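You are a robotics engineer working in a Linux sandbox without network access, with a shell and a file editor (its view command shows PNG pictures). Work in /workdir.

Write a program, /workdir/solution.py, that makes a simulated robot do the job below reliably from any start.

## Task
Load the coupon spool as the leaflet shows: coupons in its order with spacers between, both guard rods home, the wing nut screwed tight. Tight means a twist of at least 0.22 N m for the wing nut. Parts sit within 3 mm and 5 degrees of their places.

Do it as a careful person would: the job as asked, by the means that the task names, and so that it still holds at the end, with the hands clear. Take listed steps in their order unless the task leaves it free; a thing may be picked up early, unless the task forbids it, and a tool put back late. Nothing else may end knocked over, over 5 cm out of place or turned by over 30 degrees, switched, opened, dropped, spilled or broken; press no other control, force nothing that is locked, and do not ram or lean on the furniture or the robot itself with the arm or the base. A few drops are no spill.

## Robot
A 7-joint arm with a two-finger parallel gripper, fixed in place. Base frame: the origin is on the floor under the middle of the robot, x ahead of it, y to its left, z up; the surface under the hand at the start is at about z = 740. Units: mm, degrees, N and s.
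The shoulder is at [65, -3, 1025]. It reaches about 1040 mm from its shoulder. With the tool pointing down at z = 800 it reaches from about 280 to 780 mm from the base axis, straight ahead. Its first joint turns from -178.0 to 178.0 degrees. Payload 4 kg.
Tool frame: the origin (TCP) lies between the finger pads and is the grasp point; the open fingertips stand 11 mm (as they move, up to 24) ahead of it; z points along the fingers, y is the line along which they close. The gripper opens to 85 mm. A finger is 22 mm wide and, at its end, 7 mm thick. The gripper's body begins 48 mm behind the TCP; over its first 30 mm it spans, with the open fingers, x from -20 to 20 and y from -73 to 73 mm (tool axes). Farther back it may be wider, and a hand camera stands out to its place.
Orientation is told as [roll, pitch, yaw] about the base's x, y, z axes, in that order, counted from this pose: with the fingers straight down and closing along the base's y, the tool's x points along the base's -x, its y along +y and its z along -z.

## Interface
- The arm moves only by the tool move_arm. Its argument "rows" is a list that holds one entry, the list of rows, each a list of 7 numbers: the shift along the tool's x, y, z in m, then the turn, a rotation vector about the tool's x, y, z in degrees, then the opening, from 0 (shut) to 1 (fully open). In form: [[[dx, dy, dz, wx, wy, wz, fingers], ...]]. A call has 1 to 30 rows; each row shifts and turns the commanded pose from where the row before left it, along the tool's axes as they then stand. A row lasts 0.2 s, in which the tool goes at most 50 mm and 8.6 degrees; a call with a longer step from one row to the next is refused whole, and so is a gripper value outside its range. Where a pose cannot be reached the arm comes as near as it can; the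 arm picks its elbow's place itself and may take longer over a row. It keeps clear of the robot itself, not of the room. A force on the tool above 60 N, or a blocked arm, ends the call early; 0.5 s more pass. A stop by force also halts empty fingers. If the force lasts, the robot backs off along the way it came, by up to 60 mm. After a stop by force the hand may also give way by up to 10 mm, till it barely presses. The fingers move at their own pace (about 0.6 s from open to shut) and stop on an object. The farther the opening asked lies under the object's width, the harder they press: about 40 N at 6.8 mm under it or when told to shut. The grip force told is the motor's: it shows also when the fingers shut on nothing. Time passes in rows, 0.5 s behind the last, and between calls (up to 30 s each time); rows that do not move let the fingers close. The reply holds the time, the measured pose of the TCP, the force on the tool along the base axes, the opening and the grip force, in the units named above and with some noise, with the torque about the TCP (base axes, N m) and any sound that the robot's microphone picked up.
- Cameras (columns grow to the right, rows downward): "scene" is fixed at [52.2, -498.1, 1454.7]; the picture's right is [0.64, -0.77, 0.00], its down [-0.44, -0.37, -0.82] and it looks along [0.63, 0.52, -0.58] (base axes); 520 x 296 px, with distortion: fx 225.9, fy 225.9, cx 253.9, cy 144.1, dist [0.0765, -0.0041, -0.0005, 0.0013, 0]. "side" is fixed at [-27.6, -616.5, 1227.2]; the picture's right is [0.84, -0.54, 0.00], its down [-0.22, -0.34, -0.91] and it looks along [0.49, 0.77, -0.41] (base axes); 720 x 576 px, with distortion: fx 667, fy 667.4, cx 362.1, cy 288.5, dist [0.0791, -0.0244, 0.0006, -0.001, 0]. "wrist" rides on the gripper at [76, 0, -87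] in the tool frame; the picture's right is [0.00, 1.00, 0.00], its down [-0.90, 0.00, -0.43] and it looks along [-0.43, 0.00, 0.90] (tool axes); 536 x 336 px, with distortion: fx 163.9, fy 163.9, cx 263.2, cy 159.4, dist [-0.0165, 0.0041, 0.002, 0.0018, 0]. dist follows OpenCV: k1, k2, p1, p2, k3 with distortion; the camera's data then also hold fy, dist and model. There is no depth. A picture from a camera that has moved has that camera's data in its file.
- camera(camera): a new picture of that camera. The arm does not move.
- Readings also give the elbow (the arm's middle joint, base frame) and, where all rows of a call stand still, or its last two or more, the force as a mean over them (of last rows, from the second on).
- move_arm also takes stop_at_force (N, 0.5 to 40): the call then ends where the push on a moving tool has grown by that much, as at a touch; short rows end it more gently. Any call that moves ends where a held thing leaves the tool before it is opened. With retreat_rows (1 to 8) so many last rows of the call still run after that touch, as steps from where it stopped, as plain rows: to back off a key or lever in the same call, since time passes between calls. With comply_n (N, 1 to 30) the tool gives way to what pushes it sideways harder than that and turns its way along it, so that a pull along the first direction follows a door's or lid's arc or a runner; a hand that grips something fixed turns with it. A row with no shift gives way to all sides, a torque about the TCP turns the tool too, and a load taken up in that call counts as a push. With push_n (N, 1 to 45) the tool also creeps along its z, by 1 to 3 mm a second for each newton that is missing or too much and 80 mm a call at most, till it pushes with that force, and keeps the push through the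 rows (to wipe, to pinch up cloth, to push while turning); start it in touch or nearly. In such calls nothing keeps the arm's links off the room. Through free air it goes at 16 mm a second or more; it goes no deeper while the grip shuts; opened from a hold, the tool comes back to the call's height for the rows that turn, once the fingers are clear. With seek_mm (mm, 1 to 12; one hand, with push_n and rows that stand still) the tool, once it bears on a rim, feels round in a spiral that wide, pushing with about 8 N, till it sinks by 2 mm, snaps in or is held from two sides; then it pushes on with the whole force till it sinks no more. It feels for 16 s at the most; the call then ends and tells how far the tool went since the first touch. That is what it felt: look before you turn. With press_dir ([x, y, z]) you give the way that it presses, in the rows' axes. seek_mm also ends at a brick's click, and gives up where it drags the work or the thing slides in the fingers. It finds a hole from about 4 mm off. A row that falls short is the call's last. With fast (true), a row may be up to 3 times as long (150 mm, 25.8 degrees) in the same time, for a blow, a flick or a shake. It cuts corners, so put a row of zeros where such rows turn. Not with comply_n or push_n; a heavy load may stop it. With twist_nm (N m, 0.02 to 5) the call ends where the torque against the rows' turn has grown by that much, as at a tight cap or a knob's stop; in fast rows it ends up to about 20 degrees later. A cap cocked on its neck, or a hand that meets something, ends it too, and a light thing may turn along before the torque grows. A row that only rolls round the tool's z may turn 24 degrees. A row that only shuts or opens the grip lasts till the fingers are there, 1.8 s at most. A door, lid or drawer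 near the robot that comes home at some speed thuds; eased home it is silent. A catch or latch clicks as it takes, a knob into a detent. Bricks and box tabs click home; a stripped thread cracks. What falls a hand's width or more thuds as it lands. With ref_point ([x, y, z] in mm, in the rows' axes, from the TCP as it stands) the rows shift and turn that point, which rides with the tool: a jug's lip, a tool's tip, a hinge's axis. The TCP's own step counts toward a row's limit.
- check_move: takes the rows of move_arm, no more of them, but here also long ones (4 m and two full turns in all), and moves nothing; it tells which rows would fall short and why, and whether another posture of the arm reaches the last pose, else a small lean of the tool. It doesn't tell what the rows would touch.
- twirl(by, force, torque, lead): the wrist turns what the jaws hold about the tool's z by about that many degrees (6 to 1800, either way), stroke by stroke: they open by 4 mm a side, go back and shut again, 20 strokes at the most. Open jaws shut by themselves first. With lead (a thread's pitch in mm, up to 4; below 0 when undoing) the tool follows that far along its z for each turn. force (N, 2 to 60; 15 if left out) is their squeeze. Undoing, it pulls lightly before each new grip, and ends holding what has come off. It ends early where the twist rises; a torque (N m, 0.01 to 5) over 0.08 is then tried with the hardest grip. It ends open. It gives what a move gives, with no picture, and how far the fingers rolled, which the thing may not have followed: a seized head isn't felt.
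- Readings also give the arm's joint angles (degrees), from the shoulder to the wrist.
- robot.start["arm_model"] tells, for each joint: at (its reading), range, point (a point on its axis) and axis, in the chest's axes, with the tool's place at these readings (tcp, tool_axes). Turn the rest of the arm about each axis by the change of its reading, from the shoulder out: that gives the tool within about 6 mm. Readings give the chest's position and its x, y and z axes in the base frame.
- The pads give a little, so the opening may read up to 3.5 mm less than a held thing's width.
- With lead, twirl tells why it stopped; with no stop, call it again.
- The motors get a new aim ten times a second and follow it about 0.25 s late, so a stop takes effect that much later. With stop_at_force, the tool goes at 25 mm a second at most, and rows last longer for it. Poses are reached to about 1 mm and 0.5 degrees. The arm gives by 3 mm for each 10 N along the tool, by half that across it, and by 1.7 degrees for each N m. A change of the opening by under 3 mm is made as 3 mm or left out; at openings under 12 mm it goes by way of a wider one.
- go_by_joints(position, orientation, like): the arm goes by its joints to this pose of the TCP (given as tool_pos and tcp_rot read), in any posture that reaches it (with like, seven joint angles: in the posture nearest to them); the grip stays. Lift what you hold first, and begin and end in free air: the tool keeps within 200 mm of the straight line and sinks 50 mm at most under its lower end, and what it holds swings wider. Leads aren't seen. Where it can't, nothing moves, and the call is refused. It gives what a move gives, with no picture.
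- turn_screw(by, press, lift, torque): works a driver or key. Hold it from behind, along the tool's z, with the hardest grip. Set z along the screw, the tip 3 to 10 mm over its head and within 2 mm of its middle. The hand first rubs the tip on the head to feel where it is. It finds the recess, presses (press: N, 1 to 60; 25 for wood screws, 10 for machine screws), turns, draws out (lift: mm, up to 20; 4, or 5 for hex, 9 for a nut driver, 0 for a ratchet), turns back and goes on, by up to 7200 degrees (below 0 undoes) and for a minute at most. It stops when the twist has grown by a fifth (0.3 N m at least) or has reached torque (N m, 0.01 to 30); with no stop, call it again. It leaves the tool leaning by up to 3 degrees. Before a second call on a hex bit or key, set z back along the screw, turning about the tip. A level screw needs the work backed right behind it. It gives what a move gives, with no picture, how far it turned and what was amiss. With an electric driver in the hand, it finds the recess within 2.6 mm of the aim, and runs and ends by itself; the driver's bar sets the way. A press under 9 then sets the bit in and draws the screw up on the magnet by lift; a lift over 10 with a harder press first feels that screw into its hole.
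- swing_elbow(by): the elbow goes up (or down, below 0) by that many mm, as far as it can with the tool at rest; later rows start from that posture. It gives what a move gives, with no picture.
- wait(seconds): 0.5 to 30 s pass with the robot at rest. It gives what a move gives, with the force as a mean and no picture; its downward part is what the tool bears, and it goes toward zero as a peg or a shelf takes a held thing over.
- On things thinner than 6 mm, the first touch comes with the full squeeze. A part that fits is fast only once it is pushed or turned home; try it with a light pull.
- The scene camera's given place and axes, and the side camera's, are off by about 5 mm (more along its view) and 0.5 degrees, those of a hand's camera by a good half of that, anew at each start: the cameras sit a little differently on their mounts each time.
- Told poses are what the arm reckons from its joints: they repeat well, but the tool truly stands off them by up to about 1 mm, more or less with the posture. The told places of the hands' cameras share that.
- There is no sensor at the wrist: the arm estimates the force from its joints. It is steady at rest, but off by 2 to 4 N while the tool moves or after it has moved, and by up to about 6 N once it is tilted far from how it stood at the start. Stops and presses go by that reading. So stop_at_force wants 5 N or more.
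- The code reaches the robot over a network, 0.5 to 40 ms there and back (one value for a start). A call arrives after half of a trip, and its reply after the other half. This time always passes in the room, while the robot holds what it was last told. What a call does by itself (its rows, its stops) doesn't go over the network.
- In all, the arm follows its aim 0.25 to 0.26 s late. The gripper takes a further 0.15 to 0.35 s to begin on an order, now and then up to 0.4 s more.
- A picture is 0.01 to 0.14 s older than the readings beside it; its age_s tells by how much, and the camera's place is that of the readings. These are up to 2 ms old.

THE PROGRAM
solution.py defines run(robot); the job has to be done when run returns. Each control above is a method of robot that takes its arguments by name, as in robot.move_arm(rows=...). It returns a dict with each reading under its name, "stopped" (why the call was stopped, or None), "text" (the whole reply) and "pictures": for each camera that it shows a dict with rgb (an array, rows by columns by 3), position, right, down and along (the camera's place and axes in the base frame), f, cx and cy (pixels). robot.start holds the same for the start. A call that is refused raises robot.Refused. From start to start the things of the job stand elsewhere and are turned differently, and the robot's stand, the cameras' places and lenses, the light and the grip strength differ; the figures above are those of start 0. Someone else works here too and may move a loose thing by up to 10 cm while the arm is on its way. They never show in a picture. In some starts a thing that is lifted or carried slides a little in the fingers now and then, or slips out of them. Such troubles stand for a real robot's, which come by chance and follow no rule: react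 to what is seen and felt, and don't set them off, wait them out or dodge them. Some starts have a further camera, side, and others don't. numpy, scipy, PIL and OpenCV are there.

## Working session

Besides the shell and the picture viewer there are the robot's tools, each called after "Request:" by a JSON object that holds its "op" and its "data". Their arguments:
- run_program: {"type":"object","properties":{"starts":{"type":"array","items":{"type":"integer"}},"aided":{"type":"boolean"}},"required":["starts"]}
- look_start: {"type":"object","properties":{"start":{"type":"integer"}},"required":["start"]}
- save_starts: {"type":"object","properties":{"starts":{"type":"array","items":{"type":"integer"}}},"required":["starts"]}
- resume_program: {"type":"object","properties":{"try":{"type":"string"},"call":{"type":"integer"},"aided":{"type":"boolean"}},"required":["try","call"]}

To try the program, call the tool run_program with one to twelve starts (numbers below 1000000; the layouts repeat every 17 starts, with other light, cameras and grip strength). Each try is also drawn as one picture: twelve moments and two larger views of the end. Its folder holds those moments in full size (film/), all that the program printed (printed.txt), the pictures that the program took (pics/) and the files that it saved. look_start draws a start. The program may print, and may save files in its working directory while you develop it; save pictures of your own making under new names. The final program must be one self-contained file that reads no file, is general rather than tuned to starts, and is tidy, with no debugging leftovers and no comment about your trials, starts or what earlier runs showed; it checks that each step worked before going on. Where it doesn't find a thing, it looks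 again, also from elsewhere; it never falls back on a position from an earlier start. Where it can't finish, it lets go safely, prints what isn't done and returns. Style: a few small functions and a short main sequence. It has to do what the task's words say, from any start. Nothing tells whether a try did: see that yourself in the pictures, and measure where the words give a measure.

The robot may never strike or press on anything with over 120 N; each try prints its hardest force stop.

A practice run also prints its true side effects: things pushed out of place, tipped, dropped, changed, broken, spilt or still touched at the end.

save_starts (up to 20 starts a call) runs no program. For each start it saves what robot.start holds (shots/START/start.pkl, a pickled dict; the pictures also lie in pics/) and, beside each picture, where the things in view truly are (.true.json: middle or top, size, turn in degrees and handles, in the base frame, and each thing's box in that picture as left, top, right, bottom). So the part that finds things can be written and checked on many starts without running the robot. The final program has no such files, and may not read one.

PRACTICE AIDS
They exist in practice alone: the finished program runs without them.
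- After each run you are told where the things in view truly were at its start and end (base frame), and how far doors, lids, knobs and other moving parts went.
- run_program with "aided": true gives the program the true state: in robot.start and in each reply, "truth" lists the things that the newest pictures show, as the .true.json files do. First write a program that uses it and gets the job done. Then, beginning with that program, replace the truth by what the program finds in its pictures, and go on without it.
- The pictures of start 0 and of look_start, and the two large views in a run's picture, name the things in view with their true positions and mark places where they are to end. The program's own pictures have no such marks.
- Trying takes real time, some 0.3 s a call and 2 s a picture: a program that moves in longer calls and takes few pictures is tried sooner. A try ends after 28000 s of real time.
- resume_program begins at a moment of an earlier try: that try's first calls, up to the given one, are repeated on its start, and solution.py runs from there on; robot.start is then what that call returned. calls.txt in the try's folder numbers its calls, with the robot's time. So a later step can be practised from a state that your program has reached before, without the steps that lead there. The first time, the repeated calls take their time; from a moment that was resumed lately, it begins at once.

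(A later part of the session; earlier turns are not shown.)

View /workdir/tmp/side0.png

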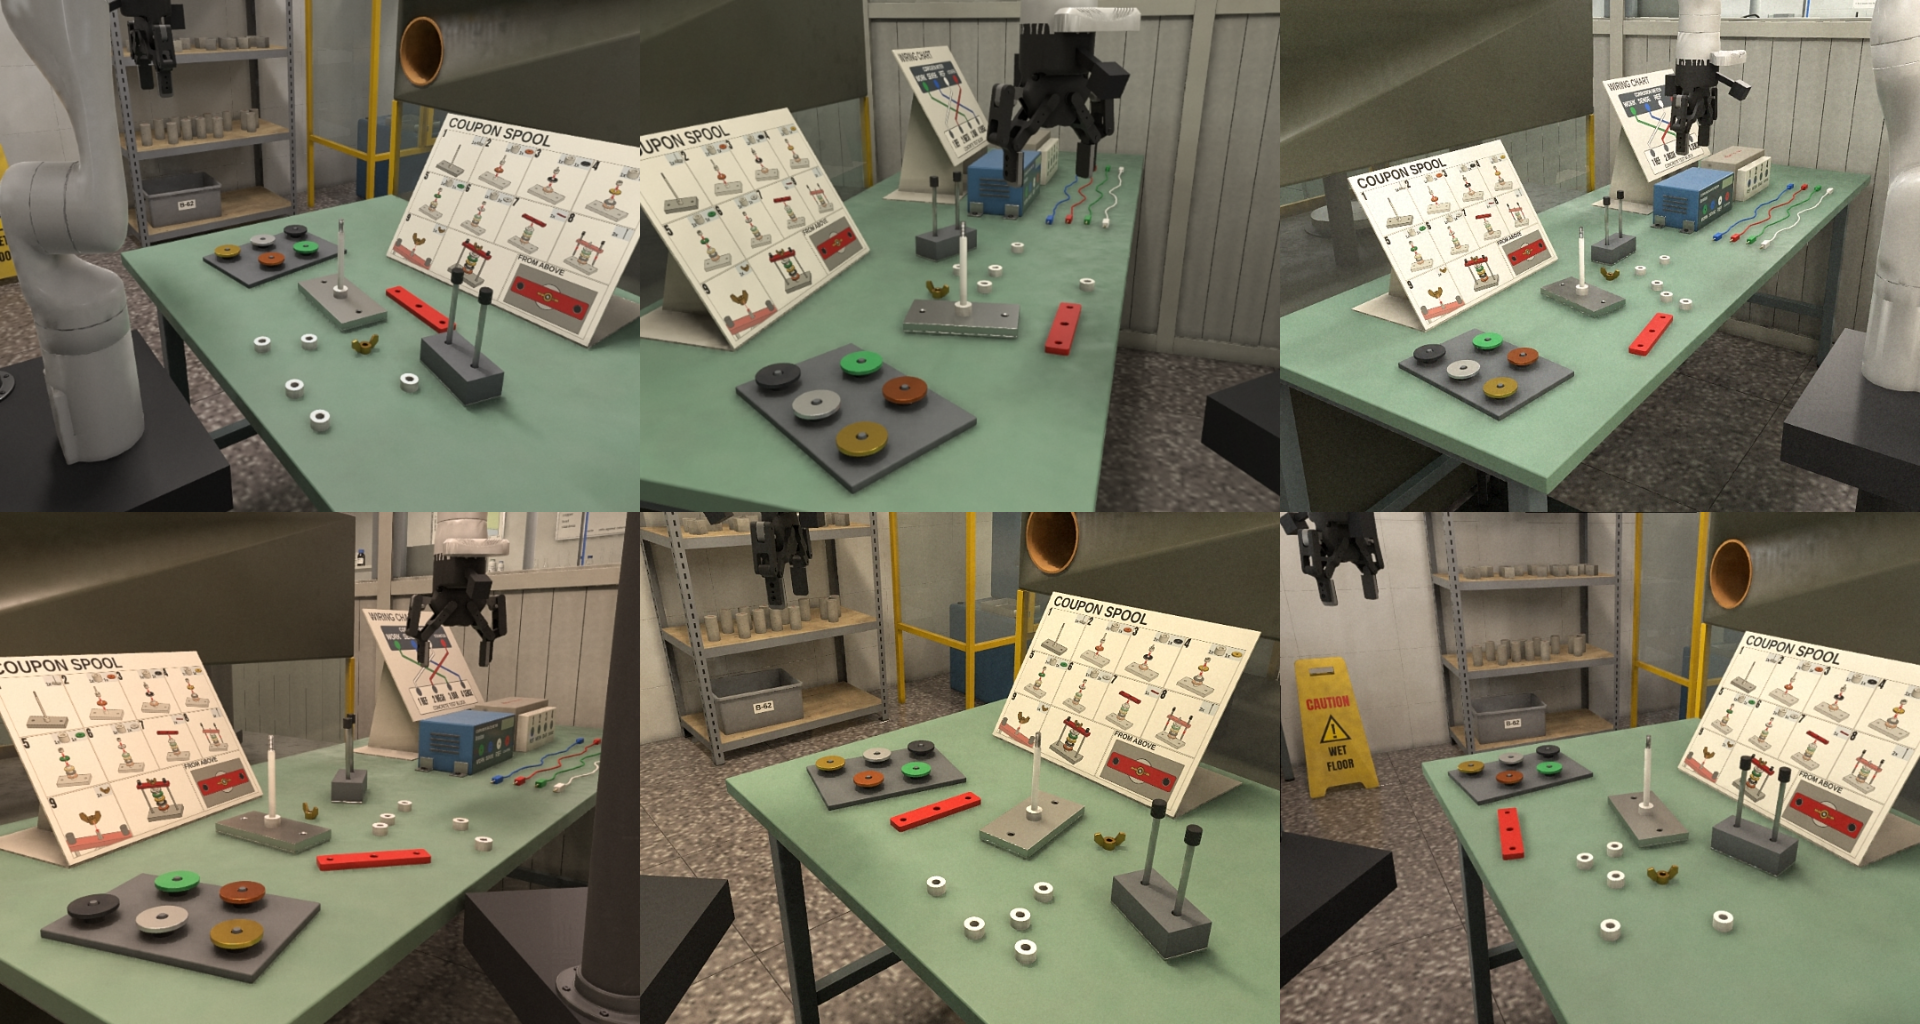

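View /workdir/tmp/a.png

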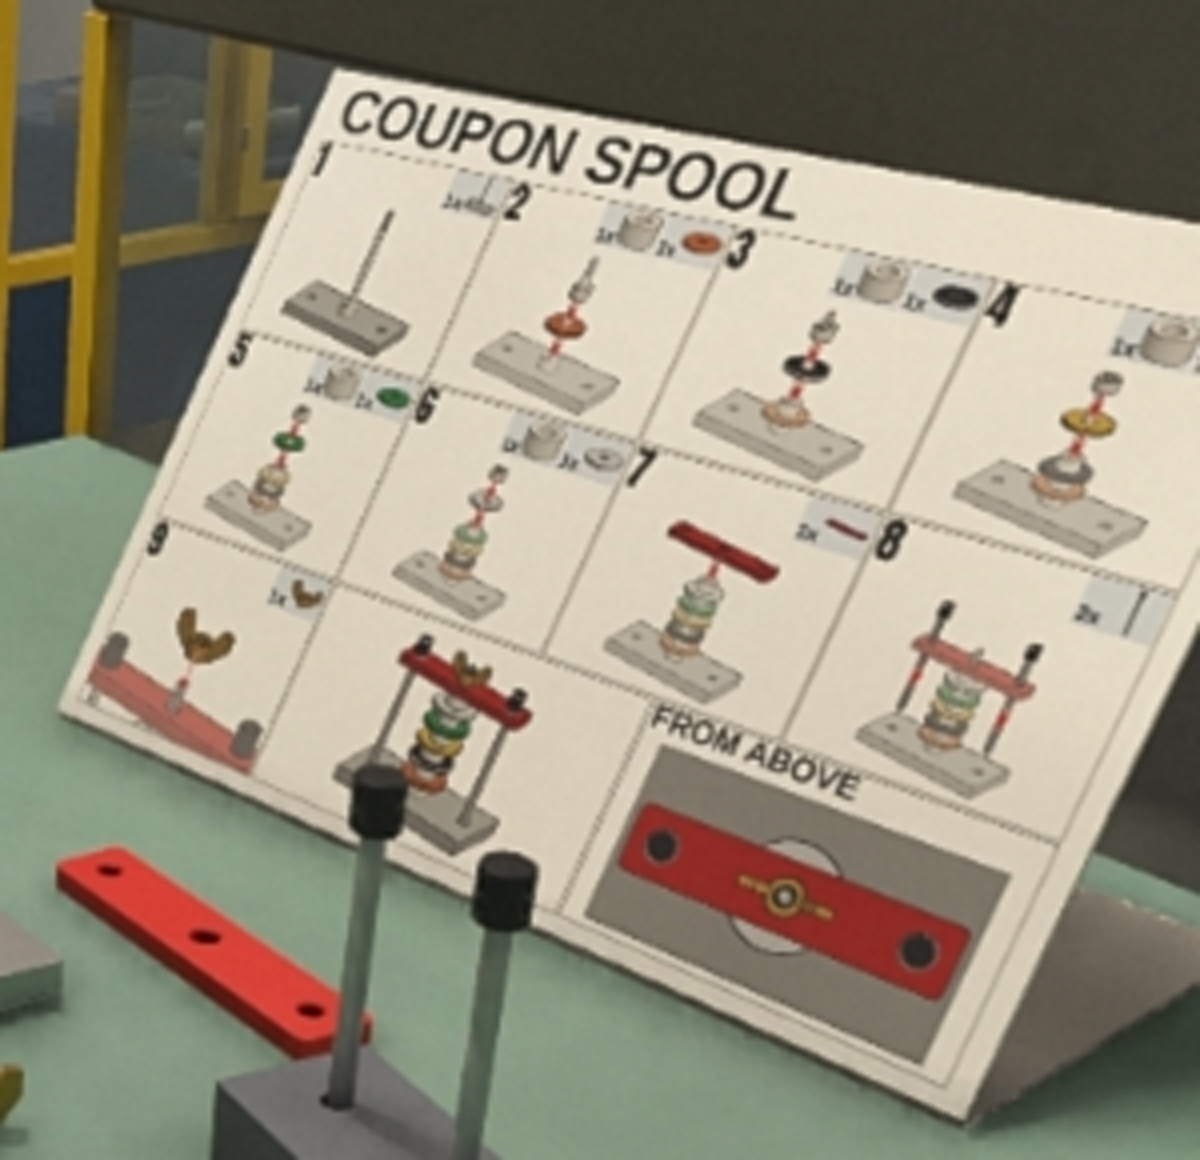

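View /workdir/tmp/side1.png

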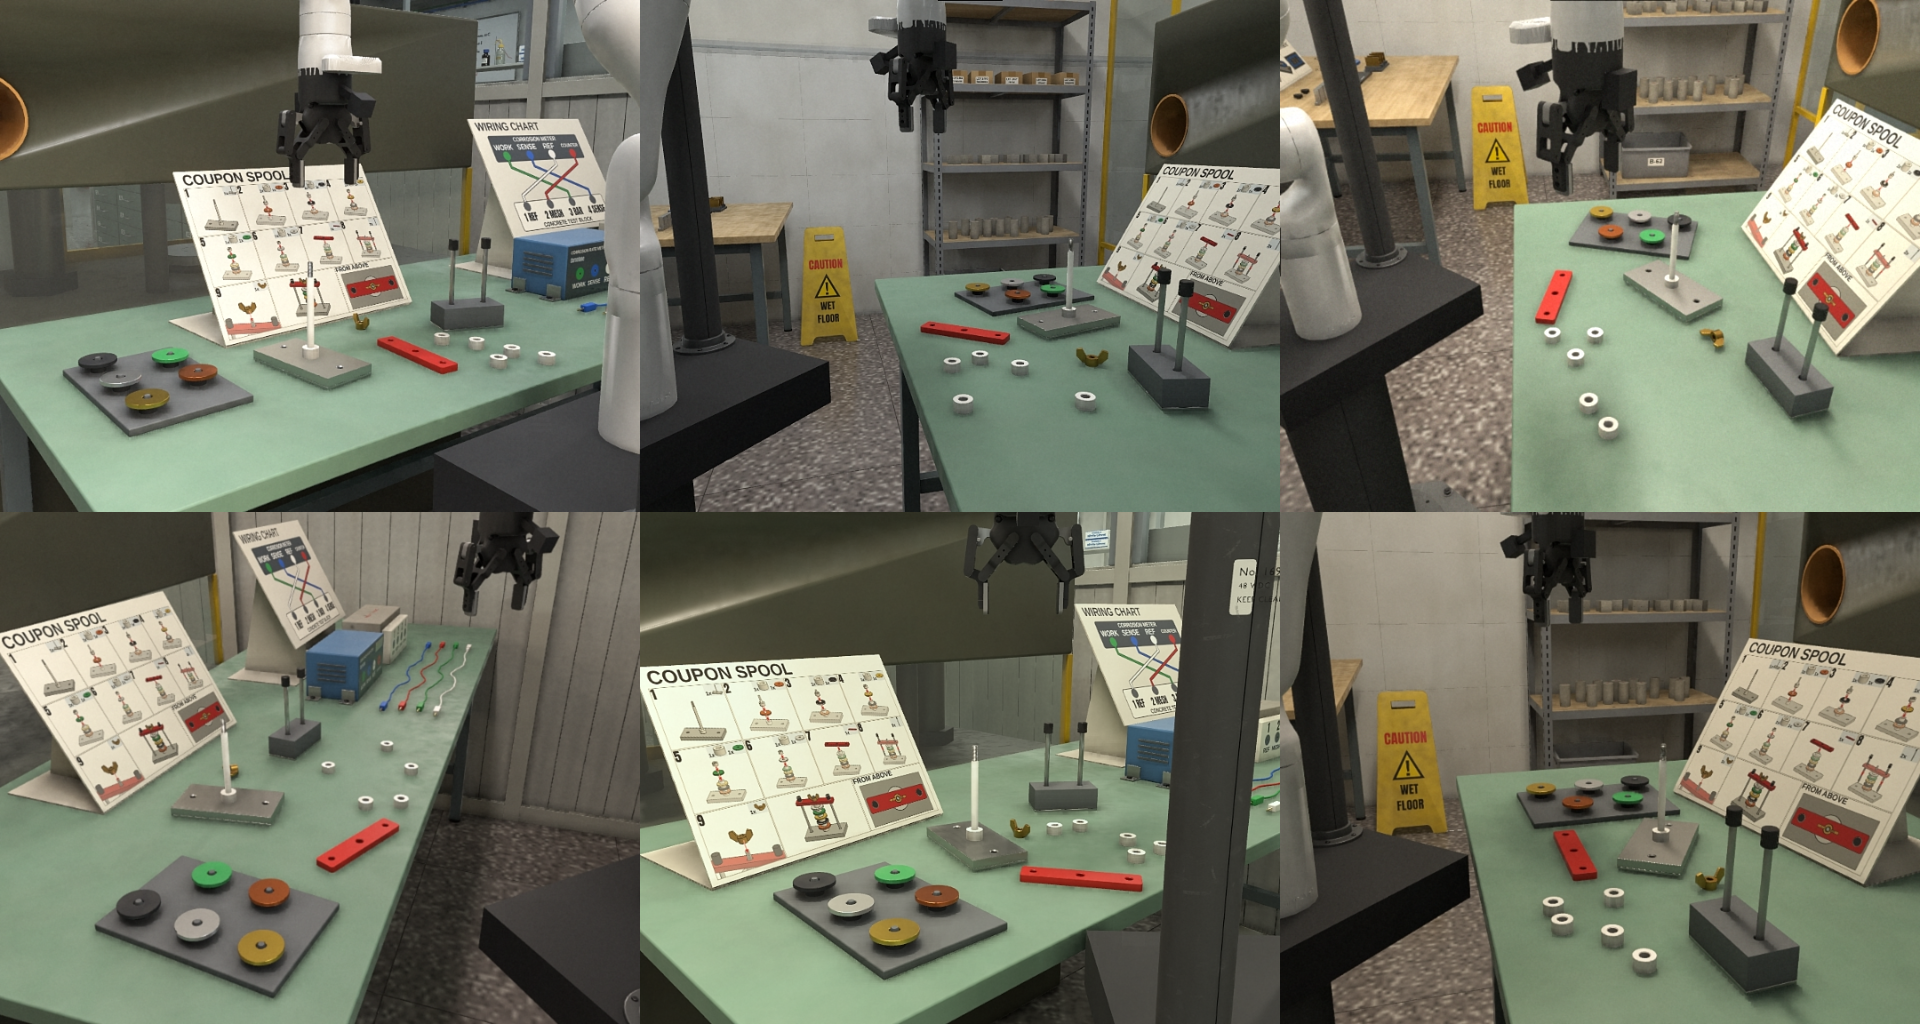

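View /workdir/tmp/side2.png

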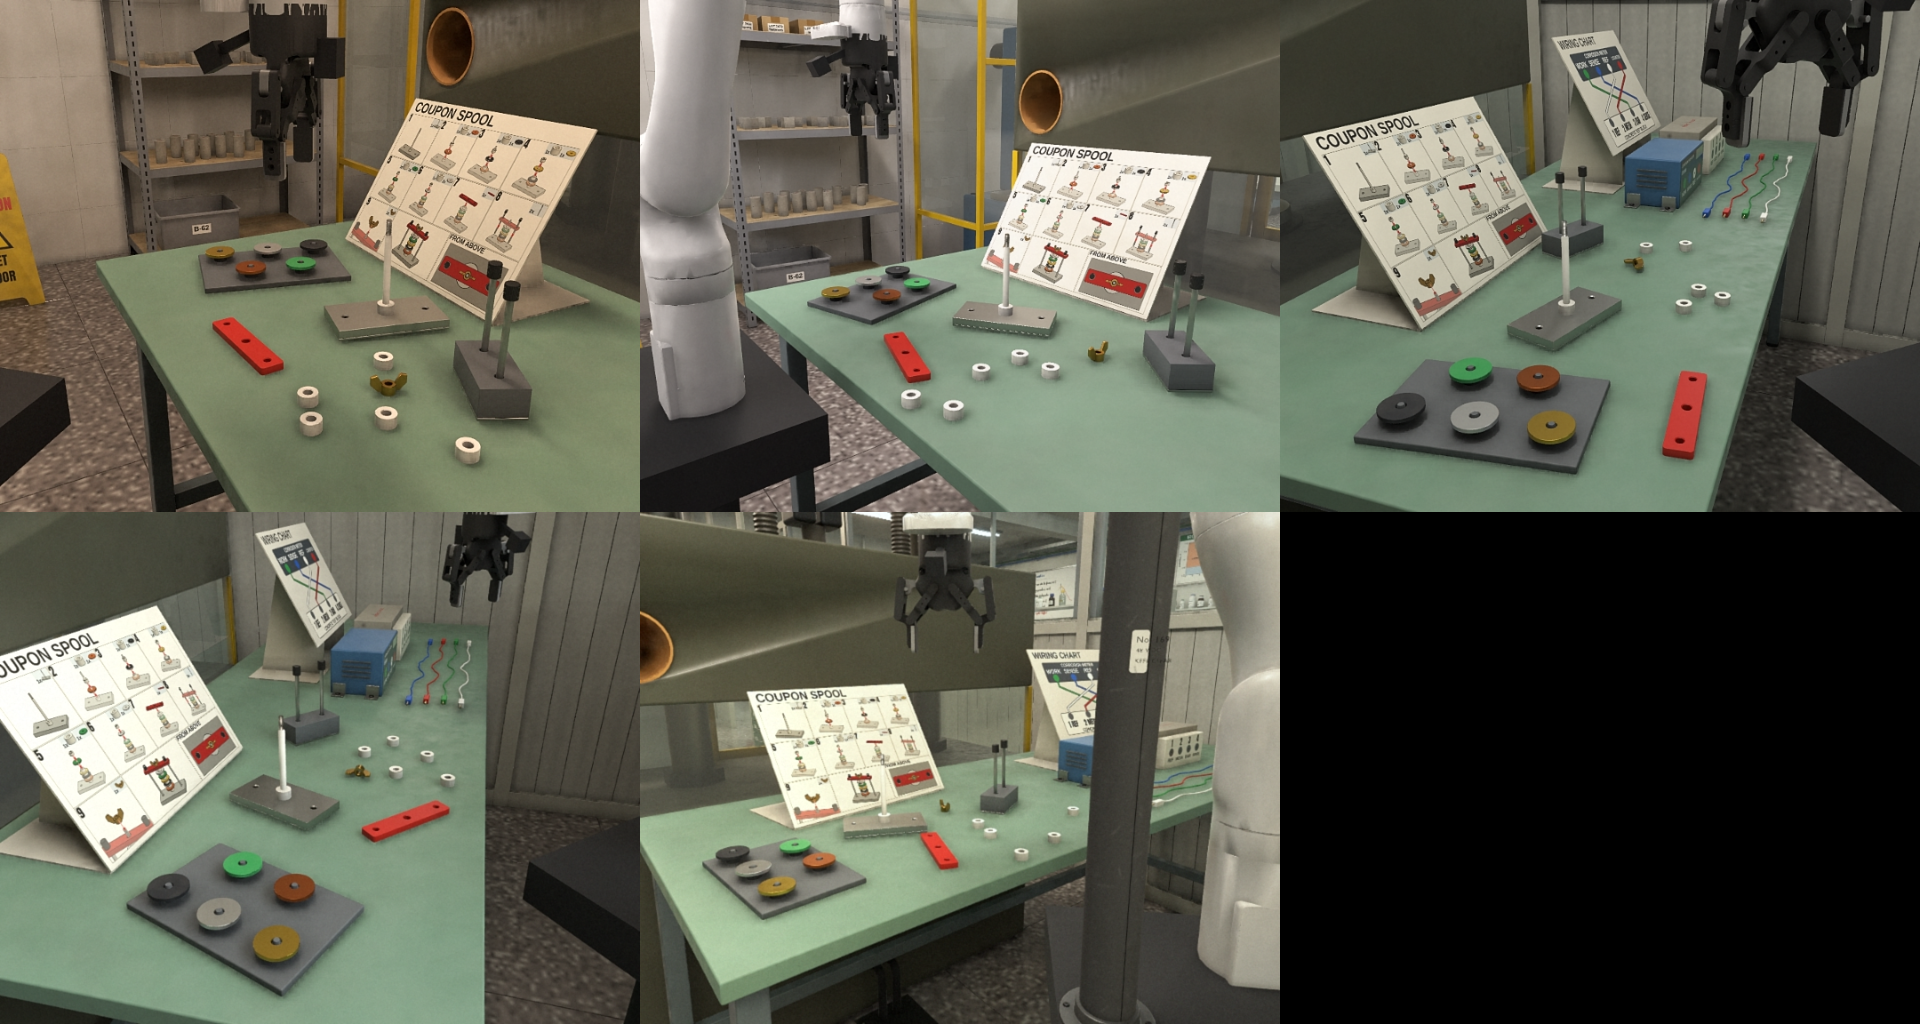

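```bash
cd /workdir; cat > tmp/lay.py <<'E'
import json,glob,numpy as np,cv2
def things(s):
    out={}
    for f in glob.glob(f'shots/{s}/pics/*.true.json'):
        for t in json.load(open(f))['things']:
            out[(t['name'],tuple(t['centre']))]=t
    return list(out.values())
if __name__=='__main__':
  ims=[]
  for s in range(17):
    T=things(s)
    im=np.full((400,330,3),255,np.uint8)
    P=lambda x,y:(int((x-150)*.55),int((520-y)*.5*0.9))
    P=lambda x,y:(int((x-100)*.48),int((520-y)*.48))
    for t in T:
        c=t['centre'];a=np.radians(t['yaw']);sz=t['size']
        u=np.array([np.cos(a),np.sin(a)]);v=np.array([-u[1],u[0]])
        pts=np.array([P(*(c[:2]+i*u*sz[0]/2+j*v*sz[1]/2)) for i,j in[(1,1),(1,-1),(-1,-1),(-1,1)]])
        col={'top':(0,0,255),'win':(0,160,160),'gua':(255,0,0),'cop':(0,100,200),'bra':(0,220,220),'coa':(0,200,0)}.get(t['name'][:3],(0,0,0))
        cv2.polylines(im,[pts],True,col,1)
    cv2.putText(im,str(s),(5,20),0,.6,(0,0,0));cv2.rectangle(im,(0,0),(329,399),(0,0,0))
    ims.append(im)
    print(s,len(T),[(t['name'],t['centre'],t['yaw']) for t in T if t['name'] in('spool base','top bar','wing nut','guard rod')], set((t['name'],tuple(t['size'])) for t in T)-set((t['name'],tuple(t['size'])) for t in things(0)))
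  ims.append(ims[0]*0)
  cv2.imwrite('tmp/lay.png',np.vstack([np.hstack(ims[i*6:i*6+6]) for i in range(3)]))
E
python3 tmp/lay.py
```

```text
0 16 [('spool base', [475.0, 111.0, 817.0], -95.0), ('top bar', [572.0, 23.0, 745.0], -94.0), ('guard rod', [499.0, -121.0, 818.0], 80.0), ('guard rod', [489.0, -180.0, 818.0], 80.0), ('wing nut', [425.0, -26.0, 752.0], -6.0)] set()
1 16 [('spool base', [468.0, 369.0, 817.0], 54.0), ('top bar', [381.0, 254.0, 745.0], 135.0), ('guard rod', [754.0, 272.0, 818.0], 108.0), ('guard rod', [772.0, 215.0, 818.0], 108.0), ('wing nut', [576.0, 357.0, 752.0], 26.0)] set()
2 16 [('spool base', [634.0, 19.0, 817.0], 166.0), ('top bar', [444.0, 79.0, 745.0], 99.0), ('guard rod', [710.0, -198.0, 818.0], 90.0), ('guard rod', [710.0, -258.0, 818.0], 90.0), ('wing nut', [646.0, -107.0, 752.0], 7.0)] {('rod holder', (110.0, 56.0, 40.0))}
3 16 [('spool base', [406.0, 428.0, 817.0], -136.0), ('top bar', [277.0, 301.0, 745.0], 93.0), ('guard rod', [597.0, 279.0, 818.0], 163.0), ('guard rod', [654.0, 262.0, 818.0], 163.0), ('wing nut', [492.0, 361.0, 752.0], 25.0)] {('rod holder', (110.0, 56.0, 40.0))}
4 16 [('spool base', [561.0, 392.0, 817.0], -123.0), ('top bar', [410.0, 417.0, 745.0], 41.0), ('guard rod', [695.0, 209.0, 818.0], 116.0), ('guard rod', [721.0, 155.0, 818.0], 116.0), ('wing nut', [668.0, 348.0, 752.0], 9.0)] set()
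5 16 [('spool base', [502.0, 430.0, 817.0], -55.0), ('top bar', [307.0, 319.0, 745.0], 121.0), ('guard rod', [655.0, 390.0, 818.0], 154.0), ('guard rod', [709.0, 365.0, 818.0], 154.0), ('wing nut', [568.0, 268.0, 752.0], 30.0)] set()
6 16 [('spool base', [452.0, 173.0, 817.0], -173.0), ('top bar', [398.0, 20.0, 745.0], 177.0), ('guard rod', [479.0, -139.0, 818.0], 69.0), ('guard rod', [458.0, -195.0, 818.0], 69.0), ('wing nut', [558.0, -5.0, 752.0], -5.0)] {('leaflet', (420.0, 193.0, 265.0))}
7 16 [('spool base', [405.0, 550.0, 817.0], 60.0), ('top bar', [275.0, 413.0, 745.0], 6.0), ('guard rod', [585.0, 394.0, 818.0], 125.0), ('guard rod', [619.0, 345.0, 818.0], 125.0), ('wing nut', [495.0, 400.0, 752.0], 15.0)] set()
8 16 [('spool base', [443.0, 397.0, 817.0], 164.0), ('top bar', [294.0, 265.0, 745.0], -61.0), ('guard rod', [661.0, 310.0, 818.0], 145.0), ('guard rod', [710.0, 276.0, 818.0], 145.0), ('wing nut', [564.0, 320.0, 749.0], -24.0)] {('rod holder', (110.0, 56.0, 40.0))}
9 16 [('spool base', [539.0, 416.0, 817.0], -127.0), ('top bar', [350.0, 285.0, 745.0], 111.0), ('guard rod', [699.0, 245.0, 818.0], 128.0), ('guard rod', [735.0, 198.0, 818.0], 128.0), ('wing nut', [658.0, 373.0, 749.0], 174.0)] {('banana plug', (13.0, 13.0, 60.0))}
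10 16 [('spool base', [417.0, 342.0, 817.0], 28.0), ('top bar', [302.0, 205.0, 745.0], 81.0), ('guard rod', [643.0, 221.0, 818.0], 98.0), ('guard rod', [651.0, 161.0, 818.0], 98.0), ('wing nut', [479.0, 274.0, 752.0], 37.0)] set()
11 16 [('spool base', [384.0, 365.0, 817.0], -76.0), ('top bar', [290.0, 286.0, 745.0], 134.0), ('guard rod', [547.0, 173.0, 818.0], 141.0), ('guard rod', [594.0, 136.0, 818.0], 141.0), ('wing nut', [485.0, 290.0, 752.0], 62.0)] set()
12 16 [('spool base', [501.0, 475.0, 817.0], 30.0), ('top bar', [339.0, 349.0, 745.0], 139.0), ('guard rod', [643.0, 356.0, 818.0], 109.0), ('guard rod', [662.0, 299.0, 818.0], 109.0), ('wing nut', [540.0, 296.0, 752.0], 27.0)] {('rod holder', (110.0, 56.0, 40.0))}
13 16 [('spool base', [523.0, -38.0, 817.0], 126.0), ('top bar', [318.0, -53.0, 745.0], 73.0), ('guard rod', [611.0, -290.0, 818.0], 53.0), ('guard rod', [574.0, -338.0, 818.0], 53.0), ('wing nut', [539.0, -222.0, 752.0], 5.0)] set()
14 16 [('spool base', [420.0, 415.0, 817.0], 119.0), ('top bar', [154.0, 378.0, 745.0], 141.0), ('guard rod', [684.0, 319.0, 818.0], 115.0), ('guard rod', [710.0, 264.0, 818.0], 115.0), ('wing nut', [560.0, 230.0, 749.0], -173.0)] set()
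15 16 [('spool base', [471.0, 432.0, 817.0], 23.0), ('top bar', [328.0, 295.0, 745.0], -87.0), ('guard rod', [702.0, 280.0, 818.0], 96.0), ('guard rod', [708.0, 221.0, 818.0], 96.0), ('wing nut', [496.0, 270.0, 749.0], -137.0)] {('banana plug', (13.0, 13.0, 60.0))}
16 16 [('spool base', [447.0, 522.0, 817.0], -70.0), ('top bar', [341.0, 397.0, 745.0], -156.0), ('guard rod', [597.0, 306.0, 818.0], 164.0), ('guard rod', [654.0, 289.0, 818.0], 164.0), ('wing nut', [578.0, 419.0, 752.0], 36.0)] set()
```

View /workdir/tmp/lay.png

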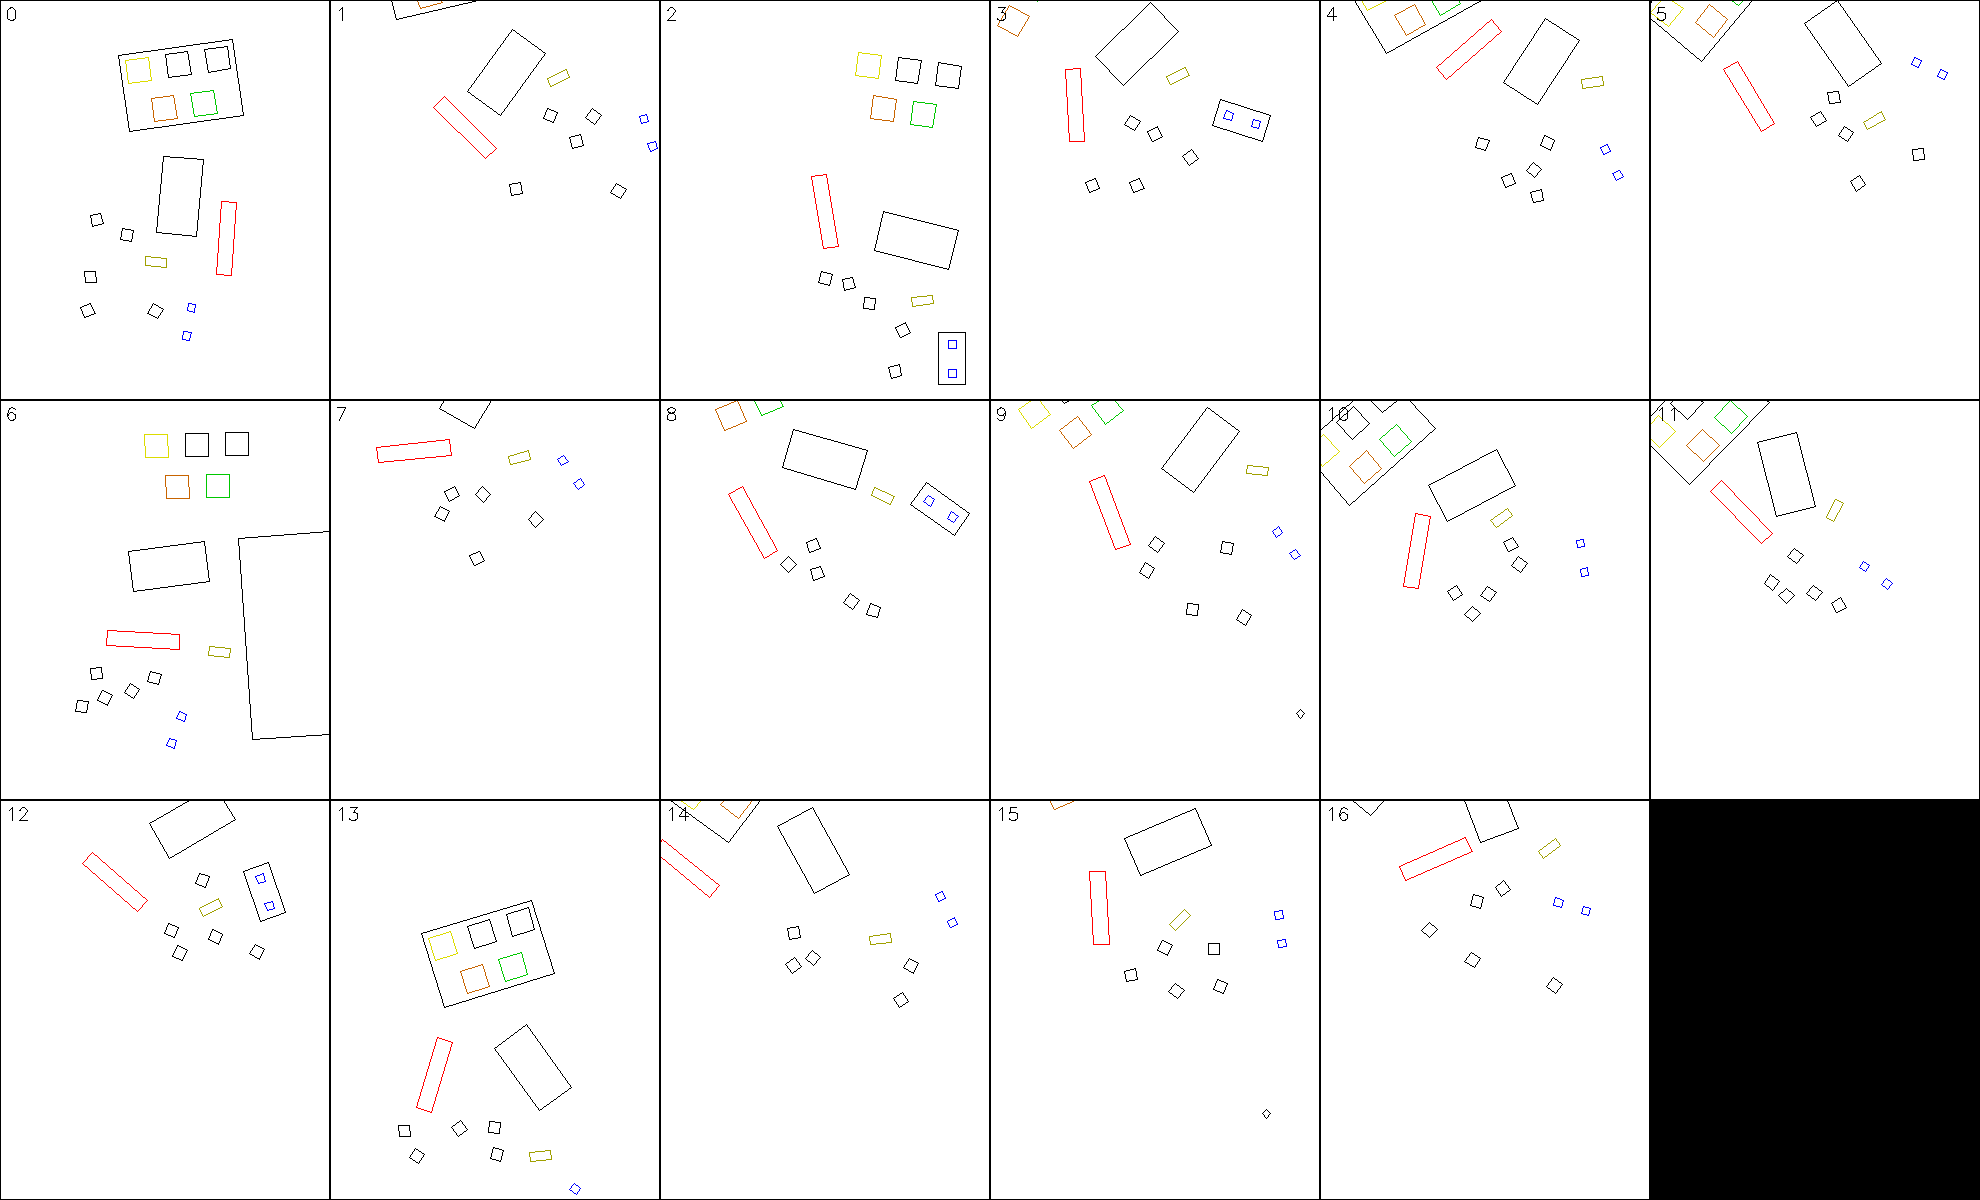

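```bash
cd /workdir; cat > tmp/lay2.py <<'E'
from lay import *
import pickle
for s in range(17):
    T=things(s)
    print(s)
    for t in T:
        if t['name'] in('wing nut',) or t.get('tilt',0)>1 or set(t)-{'name','centre','size','yaw','tilt','foot_top_z','box'}: print('  ',t)
    print('  ',[(t['name'][:4],t['centre'][:2],int(np.hypot(*t['centre'][:2]))) for t in T if 'disc' in t['name'] or 'guard' in t['name']])
ims=[]
for s in range(17):
    t=[t for t in json.load(open(f'shots/{s}/pics/000_side.true.json'))['things'] if t['name']=='wing nut']
    im=cv2.imread(f'shots/{s}/pics/000_side.png')
    if not t: ims.append(np.zeros((300,300,3),np.uint8));continue
    b=t[0]['box'];c=((b[0]+b[2])/2,(b[1]+b[3])/2)
    ims.append(cv2.resize(cv2.getRectSubPix(im,(50,50),c),(300,300),interpolation=cv2.INTER_CUBIC))
ims.append(ims[0]*0)
cv2.imwrite('tmp/a.png',np.vstack([np.hstack(ims[i*6:i*6+6]) for i in range(3)]))
E
PYTHONPATH=tmp python3 tmp/lay2.py
```

```text
Traceback (most recent call last):
  File "/workdir/tmp/lay2.py", line 1, in <module>
    from lay import *
  File "/workdir/tmp/lay.py", line 1, in <module>
    import json,glob,numpy as np,cv2
ModuleNotFoundError: No module named 'cv2'
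```

View /workdir/tmp/a.png

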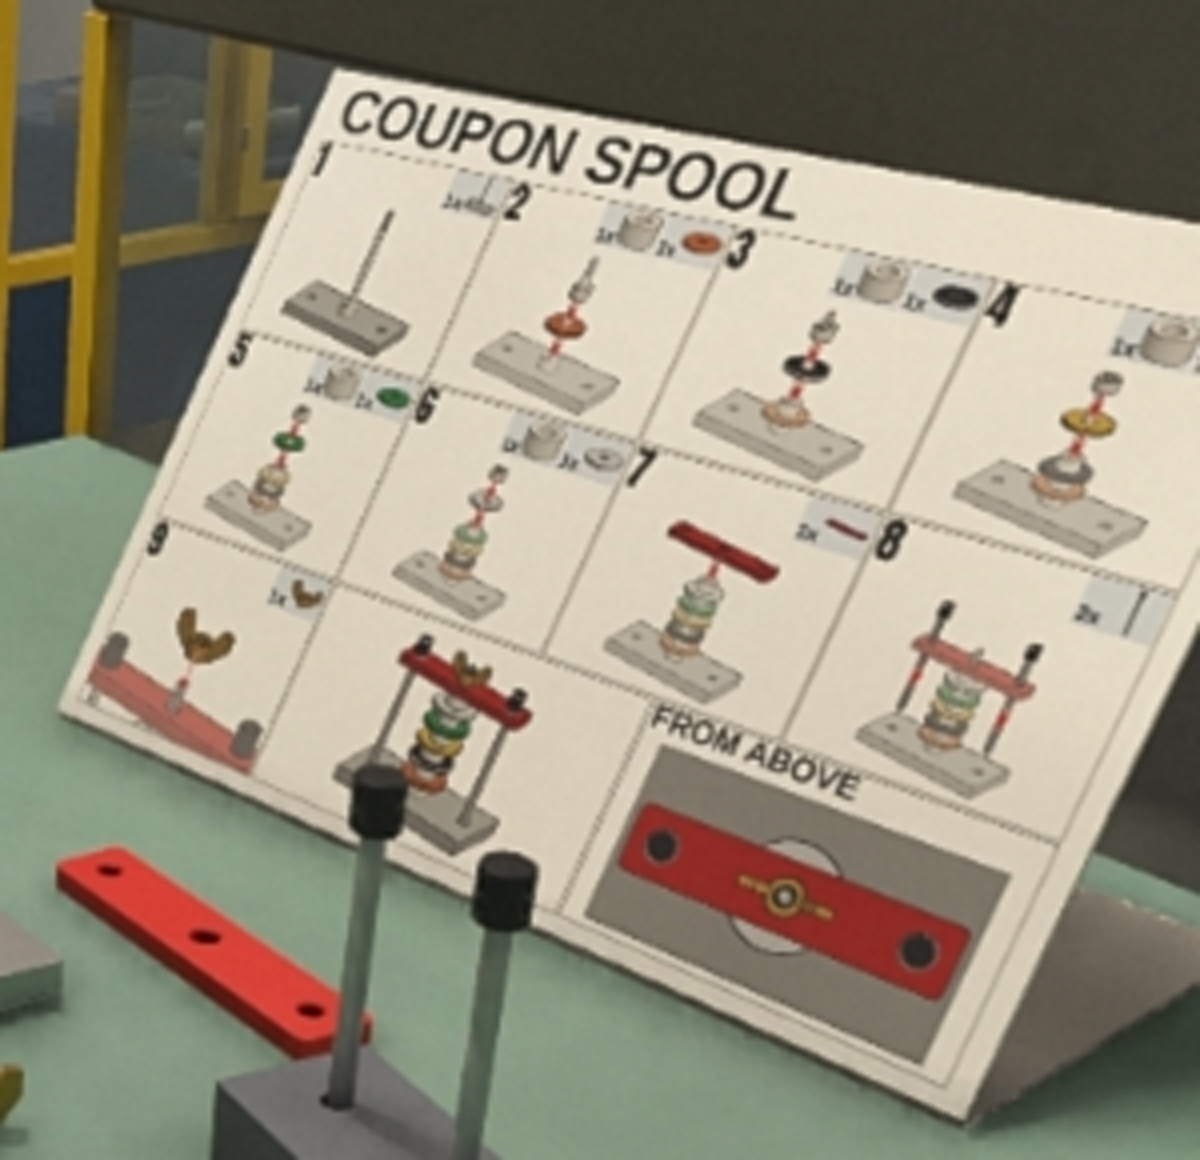

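Request:
{"op": "look_start", "data": {"start": 8}}

```text
time: 0.0
tool_pos: [452.0, 164.5, 1031.6]
tcp_rot: [0.0, -0.1, 0.0]
wrist_force: [0.0, 0.0, 0.0]
wrist_torque: [0.0, 0.0, 0.0]
width: 85.2
grip_force: 0.0
joint angles: [-9.8, 23.4, -47.4, 87.8, 17.6, 76.4, 140.6]
elbow: [219.1, -35.0, 1413.0]
chest position: [0.0, 0.1, 1024.9]
chest axes: [[1.0, 0.0, 0.0], [0.0, 1.0, 0.0], [0.0, 0.0, 1.0]]
pictures: runs/002_start8/pics/000_scene.png, runs/002_start8/pics/000_wrist.png, runs/002_start8/pics/000_side.png
```

```bash
cd /workdir; echo $PYTHONPATH; python3 tmp/lay2.py
```

```text
0
   {'name': 'wing nut', 'centre': [425.0, -26.0, 752.0], 'size': [44.0, 18.0, 24.0], 'yaw': -6.0, 'tilt': 0, 'foot_top_z': [740.0, 764.0], 'box': [215, 202, 225, 211]}
   [('copp', [442.0, 294.0], 530), ('scal', [554.0, 397.0], 681), ('bras', [388.0, 373.0], 538), ('coat', [525.0, 305.0], 607), ('alum', [471.0, 385.0], 608), ('guar', [499.0, -121.0], 513), ('guar', [489.0, -180.0], 521)]
1
   {'name': 'wing nut', 'centre': [576.0, 357.0, 752.0], 'size': [44.0, 18.0, 24.0], 'yaw': 26.0, 'tilt': 0, 'foot_top_z': [740.0, 764.0], 'box': [134, 182, 150, 191]}
   [('copp', [305.0, 532.0], 613), ('scal', [406.0, 647.0], 763), ('bras', [243.0, 605.0], 651), ('coat', [387.0, 553.0], 674), ('alum', [325.0, 626.0], 705), ('guar', [754.0, 272.0], 801), ('guar', [772.0, 215.0], 801)]
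2
   {'name': 'wing nut', 'centre': [646.0, -107.0, 752.0], 'size': [44.0, 18.0, 24.0], 'yaw': 7.0, 'tilt': 0, 'foot_top_z': [740.0, 764.0], 'box': [321, 153, 333, 162]}
   [('copp', [565.0, 293.0], 636), ('scal', [701.0, 362.0], 788), ('bras', [534.0, 384.0], 657), ('coat', [648.0, 282.0], 706), ('alum', [617.0, 373.0], 720), ('guar', [710.0, -198.0], 737), ('guar', [710.0, -258.0], 755)]
3
   {'name': 'wing nut', 'centre': [492.0, 361.0, 752.0], 'size': [44.0, 18.0, 24.0], 'yaw': 25.0, 'tilt': 0, 'foot_top_z': [740.0, 764.0], 'box': [193, 153, 206, 159]}
   [('copp', [149.0, 476.0], 498), ('scal', [137.0, 628.0], 642), ('bras', [53.0, 483.0], 485), ('coat', [191.0, 549.0], 581), ('alum', [95.0, 555.0], 563), ('guar', [597.0, 279.0], 658), ('guar', [654.0, 262.0], 704)]
4
   {'name': 'wing nut', 'centre': [668.0, 348.0, 752.0], 'size': [44.0, 18.0, 24.0], 'yaw': 9.0, 'tilt': 0, 'foot_top_z': [740.0, 764.0], 'box': [139, 226, 154, 236]}
   [('copp', [288.0, 478.0], 558), ('scal', [353.0, 617.0], 710), ('bras', [208.0, 531.0], 570), ('coat', [360.0, 521.0], 633), ('alum', [281.0, 574.0], 639), ('guar', [695.0, 209.0], 725), ('guar', [721.0, 155.0], 737)]
5
   {'name': 'wing nut', 'centre': [568.0, 268.0, 752.0], 'size': [44.0, 18.0, 24.0], 'yaw': 30.0, 'tilt': 0, 'foot_top_z': [740.0, 764.0], 'box': [200, 152, 207, 158]}
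   [('copp', [228.0, 476.0], 527), ('scal', [241.0, 628.0], 672), ('bras', [135.0, 498.0], 515), ('coat', [281.0, 542.0], 610), ('alum', [188.0, 563.0], 593), ('guar', [655.0, 390.0], 762), ('guar', [709.0, 365.0], 797)]
6
   {'name': 'wing nut', 'centre': [558.0, -5.0, 752.0], 'size': [44.0, 18.0, 24.0], 'yaw': -5.0, 'tilt': 0, 'foot_top_z': [740.0, 764.0], 'box': [104, 134, 118, 139]}
   [('copp', [470.0, 339.0], 579), ('scal', [594.0, 428.0], 732), ('bras', [426.0, 424.0], 601), ('coat', [554.0, 341.0], 650), ('alum', [510.0, 426.0], 664), ('guar', [479.0, -139.0], 498), ('guar', [458.0, -195.0], 497)]
7
   {'name': 'wing nut', 'centre': [495.0, 400.0, 752.0], 'size': [44.0, 18.0, 24.0], 'yaw': 15.0, 'tilt': 0, 'foot_top_z': [740.0, 764.0], 'box': [230, 138, 239, 143]}
   [('copp', [278.0, 611.0], 671), ('scal', [270.0, 763.0], 809), ('bras', [183.0, 620.0], 646), ('coat', [322.0, 682.0], 754), ('alum', [227.0, 691.0], 727), ('guar', [585.0, 394.0], 705), ('guar', [619.0, 345.0], 708)]
8
   {'name': 'wing nut', 'centre': [564.0, 320.0, 749.0], 'size': [44.0, 18.0, 24.0], 'yaw': -24.0, 'tilt': 90, 'foot_top_z': [740.0, 758.0], 'box': [147, 206, 156, 212]}
   [('copp', [248.0, 487.0], 546), ('scal', [331.0, 615.0], 698), ('bras', [176.0, 550.0], 577), ('coat', [325.0, 519.0], 612), ('alum', [254.0, 582.0], 635), ('guar', [661.0, 310.0], 730), ('guar', [710.0, 276.0], 761)]
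9
   {'name': 'wing nut', 'centre': [658.0, 373.0, 749.0], 'size': [44.0, 18.0, 24.0], 'yaw': 174.0, 'tilt': 90, 'foot_top_z': [740.0, 758.0], 'box': [231, 122, 237, 130]}
   {'name': 'banana plug', 'centre': [747.0, -134.0, 746.0], 'size': [13.0, 13.0, 60.0], 'yaw': 135.0, 'tilt': 90, 'foot_top_z': [740.0, 753.0]}
   [('copp', [278.0, 452.0], 530), ('scal', [326.0, 596.0], 679), ('bras', [192.0, 495.0], 530), ('coat', [345.0, 503.0], 609), ('alum', [259.0, 546.0], 604), ('guar', [699.0, 245.0], 740), ('guar', [735.0, 198.0], 761)]
10
   {'name': 'wing nut', 'centre': [479.0, 274.0, 752.0], 'size': [44.0, 18.0, 24.0], 'yaw': 37.0, 'tilt': 0, 'foot_top_z': [740.0, 764.0], 'box': [245, 163, 255, 169]}
   [('copp', [195.0, 380.0], 427), ('scal', [231.0, 528.0], 576), ('bras', [106.0, 415.0], 428), ('coat', [257.0, 436.0], 506), ('alum', [169.0, 472.0], 501), ('guar', [643.0, 221.0], 679), ('guar', [651.0, 161.0], 670)]
11
   {'name': 'wing nut', 'centre': [485.0, 290.0, 752.0], 'size': [44.0, 18.0, 24.0], 'yaw': 62.0, 'tilt': 0, 'foot_top_z': [740.0, 764.0], 'box': [272, 127, 277, 134]}
   [('copp', [210.0, 425.0], 474), ('scal', [236.0, 575.0], 621), ('bras', [119.0, 454.0], 469), ('coat', [269.0, 485.0], 554), ('alum', [177.0, 514.0], 543), ('guar', [547.0, 173.0], 573), ('guar', [594.0, 136.0], 609)]
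12
   {'name': 'wing nut', 'centre': [540.0, 296.0, 752.0], 'size': [44.0, 18.0, 24.0], 'yaw': 27.0, 'tilt': 0, 'foot_top_z': [740.0, 764.0], 'box': [385, 218, 396, 231]}
   [('copp', [259.0, 564.0], 620), ('scal', [324.0, 702.0], 773), ('bras', [179.0, 617.0], 642), ('coat', [331.0, 606.0], 690), ('alum', [252.0, 659.0], 705), ('guar', [643.0, 356.0], 734), ('guar', [662.0, 299.0], 726)]
13
   {'name': 'wing nut', 'centre': [539.0, -222.0, 752.0], 'size': [44.0, 18.0, 24.0], 'yaw': 5.0, 'tilt': 0, 'foot_top_z': [740.0, 764.0], 'box': [295, 99, 302, 105]}
   [('copp', [402.0, 147.0], 428), ('scal', [497.0, 266.0], 563), ('bras', [336.0, 216.0], 399), ('coat', [482.0, 172.0], 511), ('alum', [417.0, 241.0], 481), ('guar', [611.0, -290.0], 676), ('guar', [574.0, -338.0], 666)]
14
   {'name': 'wing nut', 'centre': [560.0, 230.0, 749.0], 'size': [44.0, 18.0, 24.0], 'yaw': -173.0, 'tilt': 90, 'foot_top_z': [740.0, 758.0], 'box': [392, 188, 406, 196]}
   [('copp', [259.0, 515.0], 576), ('scal', [267.0, 668.0], 719), ('bras', [165.0, 534.0], 558), ('coat', [310.0, 582.0], 659), ('alum', [216.0, 601.0], 638), ('guar', [684.0, 319.0], 754), ('guar', [710.0, 264.0], 757)]
15
   {'name': 'wing nut', 'centre': [496.0, 270.0, 749.0], 'size': [44.0, 18.0, 24.0], 'yaw': -137.0, 'tilt': 90, 'foot_top_z': [740.0, 758.0], 'box': [245, 134, 256, 140]}
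   {'name': 'banana plug', 'centre': [676.0, -134.0, 746.0], 'size': [13.0, 13.0, 60.0], 'yaw': 135.0, 'tilt': 90, 'foot_top_z': [740.0, 753.0]}
   [('copp', [247.0, 532.0], 586), ('scal', [327.0, 662.0], 738), ('bras', [174.0, 593.0], 618), ('coat', [324.0, 566.0], 652), ('alum', [250.0, 627.0], 675), ('guar', [702.0, 280.0], 755), ('guar', [708.0, 221.0], 741)]
16
   {'name': 'wing nut', 'centre': [578.0, 419.0, 752.0], 'size': [44.0, 18.0, 24.0], 'yaw': 36.0, 'tilt': 0, 'foot_top_z': [740.0, 764.0], 'box': [427, 183, 440, 188]}
   [('copp', [229.0, 570.0], 614), ('scal', [246.0, 721.0], 761), ('bras', [136.0, 594.0], 609), ('coat', [283.0, 633.0], 693), ('alum', [191.0, 658.0], 685), ('guar', [597.0, 306.0], 670), ('guar', [654.0, 289.0], 715)]
```

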